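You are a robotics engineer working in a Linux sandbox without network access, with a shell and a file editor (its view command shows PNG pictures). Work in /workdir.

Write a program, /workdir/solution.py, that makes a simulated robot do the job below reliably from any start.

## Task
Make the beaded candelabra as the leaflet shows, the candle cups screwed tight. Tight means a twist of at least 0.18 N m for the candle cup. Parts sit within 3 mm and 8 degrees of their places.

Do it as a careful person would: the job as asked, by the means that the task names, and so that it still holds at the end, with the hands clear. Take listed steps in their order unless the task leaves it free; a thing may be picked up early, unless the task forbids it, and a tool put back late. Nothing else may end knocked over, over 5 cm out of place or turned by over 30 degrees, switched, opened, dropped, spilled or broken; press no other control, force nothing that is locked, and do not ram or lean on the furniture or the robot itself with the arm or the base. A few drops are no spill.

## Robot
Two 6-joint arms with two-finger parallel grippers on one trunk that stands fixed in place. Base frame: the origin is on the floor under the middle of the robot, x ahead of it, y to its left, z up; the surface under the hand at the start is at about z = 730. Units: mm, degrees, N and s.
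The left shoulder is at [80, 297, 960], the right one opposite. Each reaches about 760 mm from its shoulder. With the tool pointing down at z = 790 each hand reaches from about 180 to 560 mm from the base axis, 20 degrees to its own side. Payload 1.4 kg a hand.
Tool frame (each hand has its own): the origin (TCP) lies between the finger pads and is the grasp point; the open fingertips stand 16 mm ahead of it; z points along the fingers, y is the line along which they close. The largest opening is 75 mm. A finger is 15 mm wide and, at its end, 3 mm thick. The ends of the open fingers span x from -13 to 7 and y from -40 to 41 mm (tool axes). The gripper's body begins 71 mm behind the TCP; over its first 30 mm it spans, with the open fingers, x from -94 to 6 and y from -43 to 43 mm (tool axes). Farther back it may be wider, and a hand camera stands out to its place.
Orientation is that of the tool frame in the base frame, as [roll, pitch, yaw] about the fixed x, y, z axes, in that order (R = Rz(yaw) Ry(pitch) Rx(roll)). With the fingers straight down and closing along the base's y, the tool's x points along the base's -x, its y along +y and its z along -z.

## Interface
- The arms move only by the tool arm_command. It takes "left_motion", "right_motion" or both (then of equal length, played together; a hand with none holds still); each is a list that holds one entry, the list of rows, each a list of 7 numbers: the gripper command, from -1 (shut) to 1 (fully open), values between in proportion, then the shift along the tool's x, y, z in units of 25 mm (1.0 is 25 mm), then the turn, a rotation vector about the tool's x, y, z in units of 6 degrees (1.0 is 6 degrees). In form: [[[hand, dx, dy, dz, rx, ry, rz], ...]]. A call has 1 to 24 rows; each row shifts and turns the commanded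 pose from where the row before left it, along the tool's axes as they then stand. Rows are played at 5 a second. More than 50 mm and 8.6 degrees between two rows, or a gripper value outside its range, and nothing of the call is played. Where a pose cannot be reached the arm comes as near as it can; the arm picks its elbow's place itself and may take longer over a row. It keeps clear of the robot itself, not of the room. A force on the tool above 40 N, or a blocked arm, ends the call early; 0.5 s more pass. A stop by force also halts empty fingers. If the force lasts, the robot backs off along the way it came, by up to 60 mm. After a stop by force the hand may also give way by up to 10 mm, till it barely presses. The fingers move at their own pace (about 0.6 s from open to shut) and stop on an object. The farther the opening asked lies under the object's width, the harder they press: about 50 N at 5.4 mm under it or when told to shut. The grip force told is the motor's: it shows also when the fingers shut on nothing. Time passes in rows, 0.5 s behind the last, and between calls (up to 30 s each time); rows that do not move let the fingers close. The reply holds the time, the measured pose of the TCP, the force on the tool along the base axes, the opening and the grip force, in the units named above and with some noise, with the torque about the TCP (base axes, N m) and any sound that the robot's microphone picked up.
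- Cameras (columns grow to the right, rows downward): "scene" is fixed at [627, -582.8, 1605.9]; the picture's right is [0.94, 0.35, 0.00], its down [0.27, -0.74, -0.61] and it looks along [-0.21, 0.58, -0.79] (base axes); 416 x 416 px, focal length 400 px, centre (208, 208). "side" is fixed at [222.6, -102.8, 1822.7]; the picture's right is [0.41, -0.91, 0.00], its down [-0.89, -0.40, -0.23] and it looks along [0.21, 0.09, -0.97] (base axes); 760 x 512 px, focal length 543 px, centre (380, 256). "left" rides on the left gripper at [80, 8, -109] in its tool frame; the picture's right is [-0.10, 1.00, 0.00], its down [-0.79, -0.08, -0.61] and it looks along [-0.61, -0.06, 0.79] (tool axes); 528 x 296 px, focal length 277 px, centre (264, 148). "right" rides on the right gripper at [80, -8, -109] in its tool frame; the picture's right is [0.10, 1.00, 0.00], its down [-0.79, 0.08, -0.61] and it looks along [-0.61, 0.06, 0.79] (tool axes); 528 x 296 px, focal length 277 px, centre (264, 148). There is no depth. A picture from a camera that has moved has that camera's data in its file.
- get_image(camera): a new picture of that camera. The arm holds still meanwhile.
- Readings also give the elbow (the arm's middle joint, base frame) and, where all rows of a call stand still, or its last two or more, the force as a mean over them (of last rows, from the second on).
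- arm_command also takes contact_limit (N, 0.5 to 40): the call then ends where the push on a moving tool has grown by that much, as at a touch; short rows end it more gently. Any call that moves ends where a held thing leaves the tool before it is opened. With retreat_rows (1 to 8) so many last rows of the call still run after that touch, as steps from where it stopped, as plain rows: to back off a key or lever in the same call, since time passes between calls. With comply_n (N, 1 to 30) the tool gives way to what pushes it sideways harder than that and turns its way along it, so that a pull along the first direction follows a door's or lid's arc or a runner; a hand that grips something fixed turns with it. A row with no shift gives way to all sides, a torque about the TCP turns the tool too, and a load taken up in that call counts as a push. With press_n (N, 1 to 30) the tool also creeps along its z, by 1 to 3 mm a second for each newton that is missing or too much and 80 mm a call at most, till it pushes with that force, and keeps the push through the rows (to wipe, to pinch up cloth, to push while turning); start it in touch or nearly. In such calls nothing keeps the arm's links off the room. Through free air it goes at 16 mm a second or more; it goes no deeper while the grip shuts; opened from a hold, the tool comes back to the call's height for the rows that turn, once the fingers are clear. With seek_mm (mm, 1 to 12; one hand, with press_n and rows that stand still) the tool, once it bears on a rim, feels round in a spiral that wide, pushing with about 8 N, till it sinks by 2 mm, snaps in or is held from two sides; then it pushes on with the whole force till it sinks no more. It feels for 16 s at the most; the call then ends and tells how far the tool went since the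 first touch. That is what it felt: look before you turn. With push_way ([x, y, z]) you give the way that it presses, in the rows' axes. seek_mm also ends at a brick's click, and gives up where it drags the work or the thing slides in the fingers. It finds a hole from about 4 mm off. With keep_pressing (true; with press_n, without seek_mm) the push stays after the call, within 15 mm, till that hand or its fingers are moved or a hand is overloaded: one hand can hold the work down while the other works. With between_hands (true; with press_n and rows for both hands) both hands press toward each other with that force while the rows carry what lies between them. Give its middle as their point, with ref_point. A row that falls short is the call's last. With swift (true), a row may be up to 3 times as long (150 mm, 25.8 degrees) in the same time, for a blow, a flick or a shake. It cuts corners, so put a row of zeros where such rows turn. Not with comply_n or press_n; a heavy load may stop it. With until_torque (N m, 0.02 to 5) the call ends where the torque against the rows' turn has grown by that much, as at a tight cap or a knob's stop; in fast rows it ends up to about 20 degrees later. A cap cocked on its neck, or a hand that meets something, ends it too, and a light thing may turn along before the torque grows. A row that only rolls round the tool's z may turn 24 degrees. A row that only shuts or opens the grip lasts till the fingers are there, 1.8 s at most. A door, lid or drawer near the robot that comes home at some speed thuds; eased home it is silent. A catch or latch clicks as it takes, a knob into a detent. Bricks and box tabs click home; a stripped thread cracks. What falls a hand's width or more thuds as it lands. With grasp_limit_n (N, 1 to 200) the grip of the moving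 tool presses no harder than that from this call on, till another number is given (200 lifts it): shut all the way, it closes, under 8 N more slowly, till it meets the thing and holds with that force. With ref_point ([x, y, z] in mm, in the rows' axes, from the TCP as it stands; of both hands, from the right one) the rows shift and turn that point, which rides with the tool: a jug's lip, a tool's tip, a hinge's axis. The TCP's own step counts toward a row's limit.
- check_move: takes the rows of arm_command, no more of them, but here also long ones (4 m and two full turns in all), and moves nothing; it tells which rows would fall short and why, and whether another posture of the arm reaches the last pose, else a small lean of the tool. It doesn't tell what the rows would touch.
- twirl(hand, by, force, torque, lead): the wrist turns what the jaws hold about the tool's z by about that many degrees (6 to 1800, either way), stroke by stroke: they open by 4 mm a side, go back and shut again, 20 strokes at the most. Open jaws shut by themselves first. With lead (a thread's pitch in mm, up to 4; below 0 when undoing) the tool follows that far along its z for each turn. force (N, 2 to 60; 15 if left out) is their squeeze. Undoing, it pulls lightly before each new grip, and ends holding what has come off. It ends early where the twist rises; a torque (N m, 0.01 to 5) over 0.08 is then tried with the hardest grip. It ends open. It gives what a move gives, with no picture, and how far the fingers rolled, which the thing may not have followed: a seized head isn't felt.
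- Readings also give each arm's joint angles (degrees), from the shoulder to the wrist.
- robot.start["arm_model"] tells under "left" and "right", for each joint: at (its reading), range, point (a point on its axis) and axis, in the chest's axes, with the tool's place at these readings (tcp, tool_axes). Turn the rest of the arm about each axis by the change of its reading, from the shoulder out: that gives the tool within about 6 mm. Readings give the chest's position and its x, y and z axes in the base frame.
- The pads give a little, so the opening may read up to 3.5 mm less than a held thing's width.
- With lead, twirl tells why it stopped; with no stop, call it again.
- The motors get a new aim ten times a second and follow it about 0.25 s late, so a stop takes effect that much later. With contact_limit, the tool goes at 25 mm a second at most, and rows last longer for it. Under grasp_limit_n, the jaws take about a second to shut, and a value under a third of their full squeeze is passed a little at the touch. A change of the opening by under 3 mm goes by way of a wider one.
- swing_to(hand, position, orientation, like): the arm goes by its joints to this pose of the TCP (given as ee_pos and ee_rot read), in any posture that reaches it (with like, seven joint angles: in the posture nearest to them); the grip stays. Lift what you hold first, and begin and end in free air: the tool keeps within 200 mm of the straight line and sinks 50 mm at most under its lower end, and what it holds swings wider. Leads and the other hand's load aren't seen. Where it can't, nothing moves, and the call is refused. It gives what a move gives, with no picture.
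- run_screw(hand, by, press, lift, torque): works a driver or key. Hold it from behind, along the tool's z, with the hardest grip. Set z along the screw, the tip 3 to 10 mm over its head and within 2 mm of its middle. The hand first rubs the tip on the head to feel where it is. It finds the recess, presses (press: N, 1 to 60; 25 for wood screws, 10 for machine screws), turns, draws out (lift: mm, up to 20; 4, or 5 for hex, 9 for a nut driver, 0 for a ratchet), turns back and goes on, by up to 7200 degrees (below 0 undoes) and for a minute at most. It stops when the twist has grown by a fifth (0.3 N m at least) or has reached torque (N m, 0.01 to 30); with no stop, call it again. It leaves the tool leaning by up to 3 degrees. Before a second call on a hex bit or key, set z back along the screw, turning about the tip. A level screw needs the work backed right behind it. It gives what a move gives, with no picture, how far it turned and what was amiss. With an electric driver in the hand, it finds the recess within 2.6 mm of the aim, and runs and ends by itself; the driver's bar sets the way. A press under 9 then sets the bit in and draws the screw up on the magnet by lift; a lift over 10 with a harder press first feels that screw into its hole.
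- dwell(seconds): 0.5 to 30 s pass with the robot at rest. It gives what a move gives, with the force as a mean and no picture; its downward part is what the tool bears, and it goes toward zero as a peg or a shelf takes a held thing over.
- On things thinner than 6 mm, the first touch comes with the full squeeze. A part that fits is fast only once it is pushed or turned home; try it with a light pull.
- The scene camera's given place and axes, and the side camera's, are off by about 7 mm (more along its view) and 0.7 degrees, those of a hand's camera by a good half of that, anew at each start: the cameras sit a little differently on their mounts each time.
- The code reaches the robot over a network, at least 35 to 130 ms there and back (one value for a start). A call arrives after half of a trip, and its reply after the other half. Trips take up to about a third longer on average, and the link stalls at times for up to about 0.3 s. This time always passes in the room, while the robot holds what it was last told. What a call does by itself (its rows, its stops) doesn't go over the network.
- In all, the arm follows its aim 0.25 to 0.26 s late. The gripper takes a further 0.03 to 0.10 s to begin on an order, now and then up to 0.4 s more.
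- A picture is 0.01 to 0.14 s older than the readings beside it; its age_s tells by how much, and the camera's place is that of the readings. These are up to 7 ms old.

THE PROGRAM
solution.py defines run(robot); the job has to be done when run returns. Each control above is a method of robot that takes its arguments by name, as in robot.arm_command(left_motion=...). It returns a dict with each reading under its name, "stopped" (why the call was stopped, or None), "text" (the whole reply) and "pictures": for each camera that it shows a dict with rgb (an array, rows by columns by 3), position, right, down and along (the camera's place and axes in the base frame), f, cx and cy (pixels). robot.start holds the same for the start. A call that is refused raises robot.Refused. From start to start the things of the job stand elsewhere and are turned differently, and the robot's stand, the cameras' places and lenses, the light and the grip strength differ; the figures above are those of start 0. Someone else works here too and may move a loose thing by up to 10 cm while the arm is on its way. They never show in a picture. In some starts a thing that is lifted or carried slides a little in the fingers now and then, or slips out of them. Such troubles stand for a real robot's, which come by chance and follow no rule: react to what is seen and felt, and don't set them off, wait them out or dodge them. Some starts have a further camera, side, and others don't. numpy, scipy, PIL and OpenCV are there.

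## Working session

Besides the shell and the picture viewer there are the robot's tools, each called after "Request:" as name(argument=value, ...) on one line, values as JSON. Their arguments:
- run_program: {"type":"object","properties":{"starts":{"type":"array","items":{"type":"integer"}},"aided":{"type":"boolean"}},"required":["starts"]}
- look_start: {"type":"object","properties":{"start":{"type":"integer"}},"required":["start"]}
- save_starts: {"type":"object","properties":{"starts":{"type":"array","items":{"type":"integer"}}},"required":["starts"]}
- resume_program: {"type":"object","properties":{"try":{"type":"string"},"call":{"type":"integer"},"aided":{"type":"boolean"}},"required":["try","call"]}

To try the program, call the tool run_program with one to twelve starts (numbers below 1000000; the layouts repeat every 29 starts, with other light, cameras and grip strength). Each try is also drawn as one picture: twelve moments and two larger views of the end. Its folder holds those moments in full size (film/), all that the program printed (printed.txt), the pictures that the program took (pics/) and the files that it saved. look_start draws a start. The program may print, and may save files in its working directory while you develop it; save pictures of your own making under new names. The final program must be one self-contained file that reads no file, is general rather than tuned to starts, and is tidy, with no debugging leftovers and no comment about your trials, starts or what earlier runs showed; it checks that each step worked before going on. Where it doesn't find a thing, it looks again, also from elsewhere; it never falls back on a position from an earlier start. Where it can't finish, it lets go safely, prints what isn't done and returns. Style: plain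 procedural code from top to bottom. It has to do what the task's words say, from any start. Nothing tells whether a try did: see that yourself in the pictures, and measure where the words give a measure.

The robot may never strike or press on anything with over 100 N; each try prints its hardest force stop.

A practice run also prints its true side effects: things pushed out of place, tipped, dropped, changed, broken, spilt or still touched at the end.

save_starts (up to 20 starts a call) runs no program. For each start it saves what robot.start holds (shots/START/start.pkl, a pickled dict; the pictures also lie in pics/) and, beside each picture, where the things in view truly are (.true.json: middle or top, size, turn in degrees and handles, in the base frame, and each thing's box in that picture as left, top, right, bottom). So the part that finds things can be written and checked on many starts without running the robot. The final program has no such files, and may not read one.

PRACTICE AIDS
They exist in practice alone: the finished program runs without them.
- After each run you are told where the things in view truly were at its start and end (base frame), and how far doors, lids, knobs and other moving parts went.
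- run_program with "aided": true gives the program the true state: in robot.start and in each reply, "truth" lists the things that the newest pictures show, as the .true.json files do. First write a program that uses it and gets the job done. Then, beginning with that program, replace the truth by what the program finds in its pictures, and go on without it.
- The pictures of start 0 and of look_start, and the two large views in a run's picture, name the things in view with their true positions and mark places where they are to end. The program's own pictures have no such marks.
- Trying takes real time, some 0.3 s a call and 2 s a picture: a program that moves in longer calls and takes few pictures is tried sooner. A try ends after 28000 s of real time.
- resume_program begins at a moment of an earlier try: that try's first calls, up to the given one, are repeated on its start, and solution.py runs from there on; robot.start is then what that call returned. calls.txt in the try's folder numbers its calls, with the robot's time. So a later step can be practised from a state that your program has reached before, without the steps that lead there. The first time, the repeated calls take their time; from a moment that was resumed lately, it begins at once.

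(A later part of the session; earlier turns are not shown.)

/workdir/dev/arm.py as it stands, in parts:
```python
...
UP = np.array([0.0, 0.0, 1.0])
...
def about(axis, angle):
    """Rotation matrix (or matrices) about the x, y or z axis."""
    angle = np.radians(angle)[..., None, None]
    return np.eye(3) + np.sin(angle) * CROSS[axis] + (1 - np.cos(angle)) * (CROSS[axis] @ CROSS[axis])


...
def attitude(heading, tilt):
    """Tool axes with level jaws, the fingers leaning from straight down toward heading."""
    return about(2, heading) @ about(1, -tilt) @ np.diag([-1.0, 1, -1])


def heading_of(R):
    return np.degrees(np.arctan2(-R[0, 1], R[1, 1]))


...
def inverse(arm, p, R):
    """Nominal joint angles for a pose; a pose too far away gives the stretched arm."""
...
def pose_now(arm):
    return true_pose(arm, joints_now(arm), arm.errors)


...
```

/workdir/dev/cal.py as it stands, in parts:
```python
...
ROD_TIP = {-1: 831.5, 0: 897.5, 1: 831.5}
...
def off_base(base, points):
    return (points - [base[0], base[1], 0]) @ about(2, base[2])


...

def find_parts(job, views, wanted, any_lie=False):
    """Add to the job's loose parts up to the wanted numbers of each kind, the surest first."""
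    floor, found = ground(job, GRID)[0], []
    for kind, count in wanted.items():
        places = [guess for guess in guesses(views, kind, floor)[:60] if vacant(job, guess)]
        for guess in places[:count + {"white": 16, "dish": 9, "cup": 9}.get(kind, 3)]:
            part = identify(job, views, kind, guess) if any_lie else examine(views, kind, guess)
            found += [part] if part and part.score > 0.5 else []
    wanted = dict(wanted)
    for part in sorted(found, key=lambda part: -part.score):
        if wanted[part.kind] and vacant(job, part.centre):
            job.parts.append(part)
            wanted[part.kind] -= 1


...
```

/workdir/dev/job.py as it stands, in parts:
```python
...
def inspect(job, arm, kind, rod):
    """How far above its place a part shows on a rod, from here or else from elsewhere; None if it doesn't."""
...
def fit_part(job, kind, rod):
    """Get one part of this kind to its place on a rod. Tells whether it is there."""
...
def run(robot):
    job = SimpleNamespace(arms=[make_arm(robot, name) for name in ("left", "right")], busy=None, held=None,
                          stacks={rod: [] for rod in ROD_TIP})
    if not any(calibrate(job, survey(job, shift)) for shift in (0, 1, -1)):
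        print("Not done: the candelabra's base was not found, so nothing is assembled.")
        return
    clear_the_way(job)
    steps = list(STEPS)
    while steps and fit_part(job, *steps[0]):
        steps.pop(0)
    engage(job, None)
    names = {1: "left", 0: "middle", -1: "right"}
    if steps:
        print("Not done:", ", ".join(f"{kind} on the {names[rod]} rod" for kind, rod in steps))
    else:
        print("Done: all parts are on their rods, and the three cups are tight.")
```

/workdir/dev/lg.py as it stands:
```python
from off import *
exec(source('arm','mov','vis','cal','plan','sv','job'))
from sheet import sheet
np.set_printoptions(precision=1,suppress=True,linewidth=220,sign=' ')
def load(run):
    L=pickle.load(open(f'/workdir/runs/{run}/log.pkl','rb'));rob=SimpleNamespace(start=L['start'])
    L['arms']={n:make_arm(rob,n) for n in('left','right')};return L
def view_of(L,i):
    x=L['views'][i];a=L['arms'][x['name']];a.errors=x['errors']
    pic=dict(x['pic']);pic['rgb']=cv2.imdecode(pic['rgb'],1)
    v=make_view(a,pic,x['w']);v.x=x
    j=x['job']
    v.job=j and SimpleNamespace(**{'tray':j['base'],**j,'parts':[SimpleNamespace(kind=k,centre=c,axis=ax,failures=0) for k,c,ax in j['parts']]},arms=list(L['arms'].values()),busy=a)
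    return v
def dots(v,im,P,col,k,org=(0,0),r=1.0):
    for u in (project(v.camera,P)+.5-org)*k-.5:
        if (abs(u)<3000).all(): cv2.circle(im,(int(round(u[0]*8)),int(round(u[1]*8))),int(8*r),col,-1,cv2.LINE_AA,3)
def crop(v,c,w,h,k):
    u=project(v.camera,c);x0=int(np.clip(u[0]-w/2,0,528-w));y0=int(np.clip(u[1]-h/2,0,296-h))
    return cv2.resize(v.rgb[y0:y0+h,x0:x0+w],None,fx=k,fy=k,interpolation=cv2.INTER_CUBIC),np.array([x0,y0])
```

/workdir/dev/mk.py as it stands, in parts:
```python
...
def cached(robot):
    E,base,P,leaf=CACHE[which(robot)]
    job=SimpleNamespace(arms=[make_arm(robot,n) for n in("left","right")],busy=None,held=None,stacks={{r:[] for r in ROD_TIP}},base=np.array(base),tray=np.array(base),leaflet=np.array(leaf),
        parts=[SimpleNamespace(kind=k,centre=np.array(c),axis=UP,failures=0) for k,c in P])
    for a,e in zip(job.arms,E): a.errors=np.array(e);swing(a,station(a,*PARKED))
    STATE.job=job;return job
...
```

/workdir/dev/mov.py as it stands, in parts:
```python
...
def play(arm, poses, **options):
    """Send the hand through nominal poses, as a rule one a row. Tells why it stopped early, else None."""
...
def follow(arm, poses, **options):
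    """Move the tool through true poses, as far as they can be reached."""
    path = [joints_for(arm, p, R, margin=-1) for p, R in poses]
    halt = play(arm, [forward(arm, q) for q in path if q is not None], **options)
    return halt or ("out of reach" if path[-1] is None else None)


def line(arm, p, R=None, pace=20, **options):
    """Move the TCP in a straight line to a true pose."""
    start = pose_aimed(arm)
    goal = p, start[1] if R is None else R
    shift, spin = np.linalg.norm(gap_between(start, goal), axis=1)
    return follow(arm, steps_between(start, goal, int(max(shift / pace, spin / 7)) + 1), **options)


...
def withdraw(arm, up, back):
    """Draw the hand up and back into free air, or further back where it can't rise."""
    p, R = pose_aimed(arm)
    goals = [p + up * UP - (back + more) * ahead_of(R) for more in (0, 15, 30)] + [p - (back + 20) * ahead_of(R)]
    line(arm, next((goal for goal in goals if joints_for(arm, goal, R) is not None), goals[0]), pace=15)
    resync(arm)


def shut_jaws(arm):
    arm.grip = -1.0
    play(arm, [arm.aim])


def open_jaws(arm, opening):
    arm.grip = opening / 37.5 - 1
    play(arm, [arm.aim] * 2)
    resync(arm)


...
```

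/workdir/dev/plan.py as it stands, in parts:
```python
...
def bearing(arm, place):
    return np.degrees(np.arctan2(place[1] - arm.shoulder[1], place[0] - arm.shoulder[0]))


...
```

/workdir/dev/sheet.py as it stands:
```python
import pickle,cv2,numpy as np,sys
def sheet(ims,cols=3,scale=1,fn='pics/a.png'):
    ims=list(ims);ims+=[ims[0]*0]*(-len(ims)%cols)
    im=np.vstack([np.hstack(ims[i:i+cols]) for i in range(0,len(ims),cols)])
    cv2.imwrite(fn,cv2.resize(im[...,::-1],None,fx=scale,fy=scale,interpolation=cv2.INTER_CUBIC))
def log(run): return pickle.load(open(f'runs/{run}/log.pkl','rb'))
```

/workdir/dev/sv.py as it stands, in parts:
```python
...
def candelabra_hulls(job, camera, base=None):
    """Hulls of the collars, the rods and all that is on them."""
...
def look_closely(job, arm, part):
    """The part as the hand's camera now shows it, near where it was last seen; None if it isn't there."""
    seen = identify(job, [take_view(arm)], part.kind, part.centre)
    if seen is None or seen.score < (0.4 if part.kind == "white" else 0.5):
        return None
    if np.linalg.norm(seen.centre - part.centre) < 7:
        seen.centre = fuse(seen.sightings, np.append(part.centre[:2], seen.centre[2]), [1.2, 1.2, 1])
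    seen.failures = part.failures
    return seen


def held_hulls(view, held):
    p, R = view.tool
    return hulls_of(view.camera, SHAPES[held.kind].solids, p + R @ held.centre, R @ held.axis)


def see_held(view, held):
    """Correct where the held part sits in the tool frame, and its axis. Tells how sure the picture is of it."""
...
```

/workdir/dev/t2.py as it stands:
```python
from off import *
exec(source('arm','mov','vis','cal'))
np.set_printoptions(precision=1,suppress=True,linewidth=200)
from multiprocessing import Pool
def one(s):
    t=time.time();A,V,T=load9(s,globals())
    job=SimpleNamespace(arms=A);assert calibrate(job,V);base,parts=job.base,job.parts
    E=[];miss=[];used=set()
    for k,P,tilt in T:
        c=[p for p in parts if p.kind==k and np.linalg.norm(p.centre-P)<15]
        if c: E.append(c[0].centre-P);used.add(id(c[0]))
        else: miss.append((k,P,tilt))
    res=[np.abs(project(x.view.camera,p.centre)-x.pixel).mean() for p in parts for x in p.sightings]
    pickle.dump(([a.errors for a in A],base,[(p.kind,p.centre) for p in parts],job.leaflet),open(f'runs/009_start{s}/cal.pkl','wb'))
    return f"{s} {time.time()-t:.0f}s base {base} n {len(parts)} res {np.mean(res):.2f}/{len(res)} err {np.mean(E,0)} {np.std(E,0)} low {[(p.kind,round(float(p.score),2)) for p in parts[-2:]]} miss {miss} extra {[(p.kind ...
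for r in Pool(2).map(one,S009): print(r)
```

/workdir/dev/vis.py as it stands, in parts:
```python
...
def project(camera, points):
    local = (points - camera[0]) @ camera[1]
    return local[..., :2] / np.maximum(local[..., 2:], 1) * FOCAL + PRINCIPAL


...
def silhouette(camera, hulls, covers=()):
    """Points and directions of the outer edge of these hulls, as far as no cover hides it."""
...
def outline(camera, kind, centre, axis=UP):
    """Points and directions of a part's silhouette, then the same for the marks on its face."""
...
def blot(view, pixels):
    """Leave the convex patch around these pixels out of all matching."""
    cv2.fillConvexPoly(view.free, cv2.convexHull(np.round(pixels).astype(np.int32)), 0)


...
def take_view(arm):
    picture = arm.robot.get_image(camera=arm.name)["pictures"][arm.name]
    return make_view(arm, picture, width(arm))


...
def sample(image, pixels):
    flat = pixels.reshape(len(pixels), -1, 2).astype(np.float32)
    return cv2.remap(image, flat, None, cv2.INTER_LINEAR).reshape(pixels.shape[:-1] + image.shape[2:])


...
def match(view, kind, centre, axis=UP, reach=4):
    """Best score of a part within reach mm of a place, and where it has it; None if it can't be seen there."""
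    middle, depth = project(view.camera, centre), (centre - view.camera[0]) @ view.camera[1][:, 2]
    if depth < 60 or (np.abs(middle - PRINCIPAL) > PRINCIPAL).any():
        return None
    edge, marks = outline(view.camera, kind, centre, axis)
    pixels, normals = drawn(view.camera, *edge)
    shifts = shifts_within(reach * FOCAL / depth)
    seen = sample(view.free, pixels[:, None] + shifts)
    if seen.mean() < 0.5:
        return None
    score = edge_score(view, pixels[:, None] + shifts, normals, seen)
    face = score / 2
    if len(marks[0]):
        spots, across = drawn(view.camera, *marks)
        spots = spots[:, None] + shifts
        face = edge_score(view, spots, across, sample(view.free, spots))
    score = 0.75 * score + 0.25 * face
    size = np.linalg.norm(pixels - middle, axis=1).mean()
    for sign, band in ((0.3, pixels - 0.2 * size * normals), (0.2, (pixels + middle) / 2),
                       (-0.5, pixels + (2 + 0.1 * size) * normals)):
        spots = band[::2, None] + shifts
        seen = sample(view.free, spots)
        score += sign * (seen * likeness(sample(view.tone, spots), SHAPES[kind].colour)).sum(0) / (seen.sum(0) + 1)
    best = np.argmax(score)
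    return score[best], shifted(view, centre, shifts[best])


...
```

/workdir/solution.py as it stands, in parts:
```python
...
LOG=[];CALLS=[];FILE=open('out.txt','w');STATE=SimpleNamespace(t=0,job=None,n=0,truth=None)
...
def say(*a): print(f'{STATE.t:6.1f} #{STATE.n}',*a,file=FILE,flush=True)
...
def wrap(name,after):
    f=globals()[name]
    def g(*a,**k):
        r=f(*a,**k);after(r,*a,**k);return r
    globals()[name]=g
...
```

View /workdir/pics/a.png

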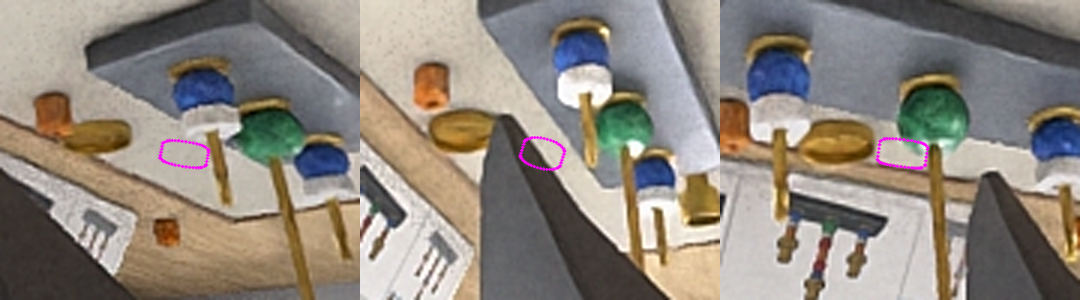

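```bash
cd /workdir; cat > dev/x3.py <<'EOF'
def raw(arm): return np.array(arm.reply[arm.name+'_joint angles'])
def a_turn2(r,arm,place,heading,tilt,offset,pace=8,**k):
    if k:
        p,R=pose_now(arm);d=p+about(2,heading_of(R))@offset-place
        say('   raw',raw(arm),'aim',inverse(arm,*arm.aim))
        if np.linalg.norm(d)>7:
            take_view(arm);play(arm,[arm.aim]*5);p,R=pose_now(arm)
            say(f'   ODD v{len(LOG)-1}',p+about(2,heading_of(R))@offset-place,raw(arm),arm.reply[arm.name+'_wrist_force'],arm.reply['text'][-200:])
    STATE.turn=(arm,place,tilt,offset)
wrap('turn_cup',a_turn2)
def experiment(robot):
    job=cached(robot);job.letdowns=[]
    say(robot.start['arm_model']['left'])
    if not fit_part(job,'cup',0): return
    arm,place,tilt,offset=STATE.turn;radial=bearing(arm,place)
    line(arm,place-about(2,radial)@offset,attitude(radial,tilt));shut_jaws(arm)
    for k in list(range(1,15)):
        h=radial-2*k;follow(arm,[(place-about(2,h)@offset,attitude(h,tilt))]*3)
        p,R=pose_now(arm);F,M=(np.array(arm.reply[arm.name+x]) for x in('_wrist_force','_moment'))
        say(f'TORQUE {2*k} {radial-heading_of(R):.1f} Mz {M[2]+np.cross(-about(2,h)@offset/1000,F)[2]:.2f}',M*100,F)
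    open_jaws(arm,38);say('FREE',np.array(arm.reply[arm.name+'_moment'])*100);withdraw(arm,10,35);inspect(job,arm,'cup',0)
EOF
python3 - <<'EOF'
def sub(f,a,b):
    s=open(f'/workdir/dev/{f}.py').read();assert s.count(a)==1,(f,a,s.count(a))
    open(f'/workdir/dev/{f}.py','w').write(s.replace(a,b))
sub('vis','''    size = np.linalg.norm(pixels - middle, axis=1).mean()
    for sign, band in ((0.3, pixels - 0.2 * size * normals), (0.2, (pixels + middle) / 2),
                       (-0.5, pixels + (2 + 0.1 * size) * normals)):
''','''    size, weights = np.linalg.norm(pixels - middle, axis=1).mean(), (0.3, 0.2, -0.5)
    if kind == "white":
        # Its colour is too like the tray's to count for much, but the hole is dark in its face.
        weights = (0.15, 0.1, -0.15)
        if len(marks[0]):
            hole = spots.mean(0)
            face, middle_light = (sample(view.tone, hole + scale * (spots - hole))[..., 2] for scale in (2, 0.3))
            score += 0.3 * np.clip((np.percentile(face, 30, axis=0) - middle_light.mean(0)) / 0.5, 0, 1)
    bands = (pixels - 0.2 * size * normals, (pixels + middle) / 2, pixels + (2 + 0.1 * size) * normals)
    for sign, band in zip(weights, bands):
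''')
sub('cal','''            found += [part] if part and part.score > 0.5 else []
''','''            if part:
                part.score -= 0.15 * letdowns(job, part.centre) + 0.1 * (len(part.sightings) == 1)
                found += [part] * bool(part.score > 0.5)
''')
sub('cal','''def find_parts(''','''def letdowns(job, place):
    """How often the hand has come here for a part in vain."""
    return sum(np.linalg.norm(place - other) < 12 for other in job.letdowns)


def find_parts(''')
sub('sv','''    if seen is None or seen.score < (0.4 if part.kind == "white" else 0.5):
        return None
''','''    if seen is None or seen.score < (0.35 if letdowns(job, part.centre) else 0.5):
        job.letdowns.append(part.centre)
        return None
''')
sub('job','''                          stacks={rod: [] for rod in ROD_TIP})''','''                          stacks={rod: [] for rod in ROD_TIP}, letdowns=[])''')
sub('t2','arms=A)','arms=A,letdowns=[])')
sub('lg',"{'tray':j['base'],","{'tray':j['base'],'letdowns':[],")
sub('mk',"busy=None,","busy=None,letdowns=[],")
EOF
cat > dev/w13.py <<'EOF'
# white scores in logged close views: true place against the best other place
from lg import *
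import glob
from multiprocessing import Pool
def one(run):
    L=load(run[5:]);o=[]
    for i,x in enumerate(L['views']):
        if not x['job']: continue
        T=[t for t in x['truth'] or [] if t['name'].startswith('white')]
        if not T or x['who'].startswith('trial') and i%3: continue
        v=view_of(L,i)
        for t in T:
            c=np.array(t['centre'],float);d=np.linalg.norm(c-v.camera[0])
            if d>400: continue
            m=match(v,'white',c,UP,7)
            if m: o.append(('loose' if c[2]<750 else 'rod' if c[2]<800 and np.hypot(*off_base(v.job.base,c)[:1],0)<8 else 'held','near' if d<200 else 'far',m[0],run[5:],i))
    return o
X=sum(Pool(2).map(one,sorted(glob.glob('runs/01[0-2]*'))),[])
for k in sorted({x[:2] for x in X}):
    A=sorted((round(float(x[2]),2),x[3],x[4]) for x in X if x[:2]==k);print(k,len(A),np.percentile([a[0] for a in A],[5,25,50,95]).round(2).tolist(),A[:4])
L=load('012_start0');V=[view_of(L,i) for i in(46,47,48)];j=V[0].job
for v in V:
    for hull in candelabra_hulls(j,v.camera): blot(v,project(v.camera,hull))
j.parts=[p for p in j.parts if p.kind!='white'];find_parts(j,V,{'white':3},True);print([(p.centre,p.score,len(p.sightings)) for p in j.parts if p.kind=='white'])
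EOF
python3 dev/w13.py;  python3 dev/t2.py | cut -c1-200; python3 dev/mk.py dbg x3
```

```text
('held', 'far') 3 [0.35, 0.36, 0.37, 0.86] [(0.35, '012_start17', 84), (0.37, '012_start17', 58), (0.91, '011_start15', 18)]
('held', 'near') 28 [0.45, 0.9, 0.98, 1.07] [(0.44, '012_start5', 43), (0.44, '012_start5', 45), (0.46, '012_start5', 44), (0.81, '012_start17', 56)]
('loose', 'far') 115 [0.26, 0.52, 0.72, 1.0] [(0.15, '010_start21', 37), (0.19, '011_start6', 32), (0.2, '011_start5', 30), (0.22, '012_start0', 26)]
('loose', 'near') 36 [0.77, 0.8, 0.82, 1.09] [(0.76, '012_start0', 69), (0.76, '012_start0', 89), (0.77, '012_start0', 65), (0.78, '012_start5', 29)]
('rod', 'far') 164 [0.31, 0.38, 0.6, 0.89] [(0.13, '012_start17', 78), (0.24, '012_start5', 69), (0.26, '012_start17', 78), (0.26, '012_start5', 85)]
('rod', 'near') 49 [0.25, 0.33, 0.47, 0.88] [(0.13, '012_start17', 75), (0.22, '012_start5', 83), (0.23, '012_start5', 69), (0.27, '012_start17', 76)]
[(array([ 587.2, -225.2,  745.2]), np.float64(0.8816013641813651), 3)]
1 14s base [531.1 -56.1   0.1] n 18 res 0.48/121 err [-0.5 -1.2 -0.2] [0.6 0.6 0.7] low [('white', 0.88), ('white', 0.85)] miss [] extra [] [ 159. -165.  255.]
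3 11s base [531.5  45.1   0.5] n 18 res 0.44/119 err [-0.1 -0.7  0.1] [0.8 0.7 0.3] low [('red', 0.91), ('white', 0.83)] miss [] extra [] [ 174. -183.  237.]
5 14s base [531.8 -54.7   0.3] n 18 res 0.51/115 err [ 0.4  0.1 -0.1] [0.7 0.7 0.4] low [('white', 0.75), ('orange', 0.56)] miss [] extra [] [ 180. -282.  135.]
6 8s base [532.3  45.8  -0.2] n 18 res 0.40/112 err [1.  1.  0.1] [0.5 1.  0.3] low [('white', 0.83), ('red', 0.81)] miss [] extra [] [ 177. -225.  192.]
11 8s base [530.5  45.2   0.1] n 18 res 0.42/109 err [-0.9  0.4  0. ] [0.9 0.5 0.3] low [('orange', 0.9), ('white', 0.9)] miss [] extra [] [ 171. -228.  189.]
15 13s base [531.4  95.7   0.4] n 18 res 0.44/116 err [0.3 0.8 0.1] [0.5 0.2 0.2] low [('white', 0.89), ('dish', 0.86)] miss [] extra [] [ 162. -210.  210.]
16 13s base [531.5  44.1   0. ] n 18 res 0.43/101 err [-0.1 -0.1  0. ] [0.5 0.6 0.2] low [('white', 0.87), ('orange', 0.8)] miss [] extra [] [ 159. -228.  189.]
18 9s base [532.3  44.9   0.2] n 18 res 0.44/121 err [ 0.4 -0.3  0.2] [0.5 1.  0.6] low [('orange', 0.95), ('orange', 0.65)] miss [] extra [] [ 174. -168.  249.]
21 12s base [580.7  -3.8   0.2] n 18 res 0.41/113 err [-0.9  1.   0.1] [0.9 0.5 0.7] low [('orange', 0.85), ('white', 0.69)] miss [] extra [] [ 168. -195.  231.]
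27 16s base [531.3  -4.1   0.2] n 18 res 0.46/110 err [-0.2  0.6  0. ] [1.1 0.7 0.2] low [('white', 0.87), ('white', 0.79)] miss [] extra [] [ 165. -237.  183.]
31 10s base [531.5 -55.    0.2] n 18 res 0.52/118 err [-0.1  0.1  0.1] [0.7 0.8 0.2] low [('orange', 0.93), ('orange', 0.9)] miss [] extra [] [ 159. -222.  201.]
36 13s base [531.4 -55.3  -0.2] n 18 res 0.51/111 err [-0.3 -0.4  0.1] [1.  0.7 0.2] low [('cup', 0.92), ('orange', 0.91)] miss [] extra [] [ 159. -165.  255.]
1701 lines
```

```bash
cd /workdir; cat > dev/w14.py <<'EOF'
# usage: w14 run:i,j ...  held part and candelabra outlines over the picture
from lg import *
ims=[]
for a in sys.argv[1:]:
    run,idx=a.split(':');L=load(run)
    for i in map(int,idx.split(',')):
        v=view_of(L,i);h=v.job.held;p,R=v.tool;im,o=crop(v,p+R@[0,0,15],140,130,3);raw=im.copy()
        cov=[]
        if h:
            s=see_held(v,h);print(run,i,round(s,2),h.centre,np.degrees((R@h.axis)[:2]));cov=held_hulls(v,h)
            for (P,W),col in zip(outline(v.camera,h.kind,p+R@h.centre,R@h.axis),((255,0,255),(0,255,255))): dots(v,im,P,col,3,o)
        dots(v,im,silhouette(v.camera,candelabra_hulls(v.job,v.camera),cov)[0],(0,255,0),3,o)
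        im=im[::-1,::-1].copy();cv2.putText(im,f'{run[4:]}:{i}',(3,14),0,.5,(255,0,255),2);ims.append(im)
sheet(ims,min(4,len(ims)),1)
EOF
python3 dev/w14.py 012_start5:43,44,45,36
```

```text
012_start5 43 0.43 [  2.4   0.7  13.5] [ 2.9 -2.1]
012_start5 44 0.47 [ 2.1 -0.2 13.3] [ 4.1 -1.2]
012_start5 45 0.48 [ 2.1 -0.6 13.3] [ 4.1 -0.2]
012_start5 36 1.06 [  3.    0.2  12.1] [-1.3 -0. ]
```

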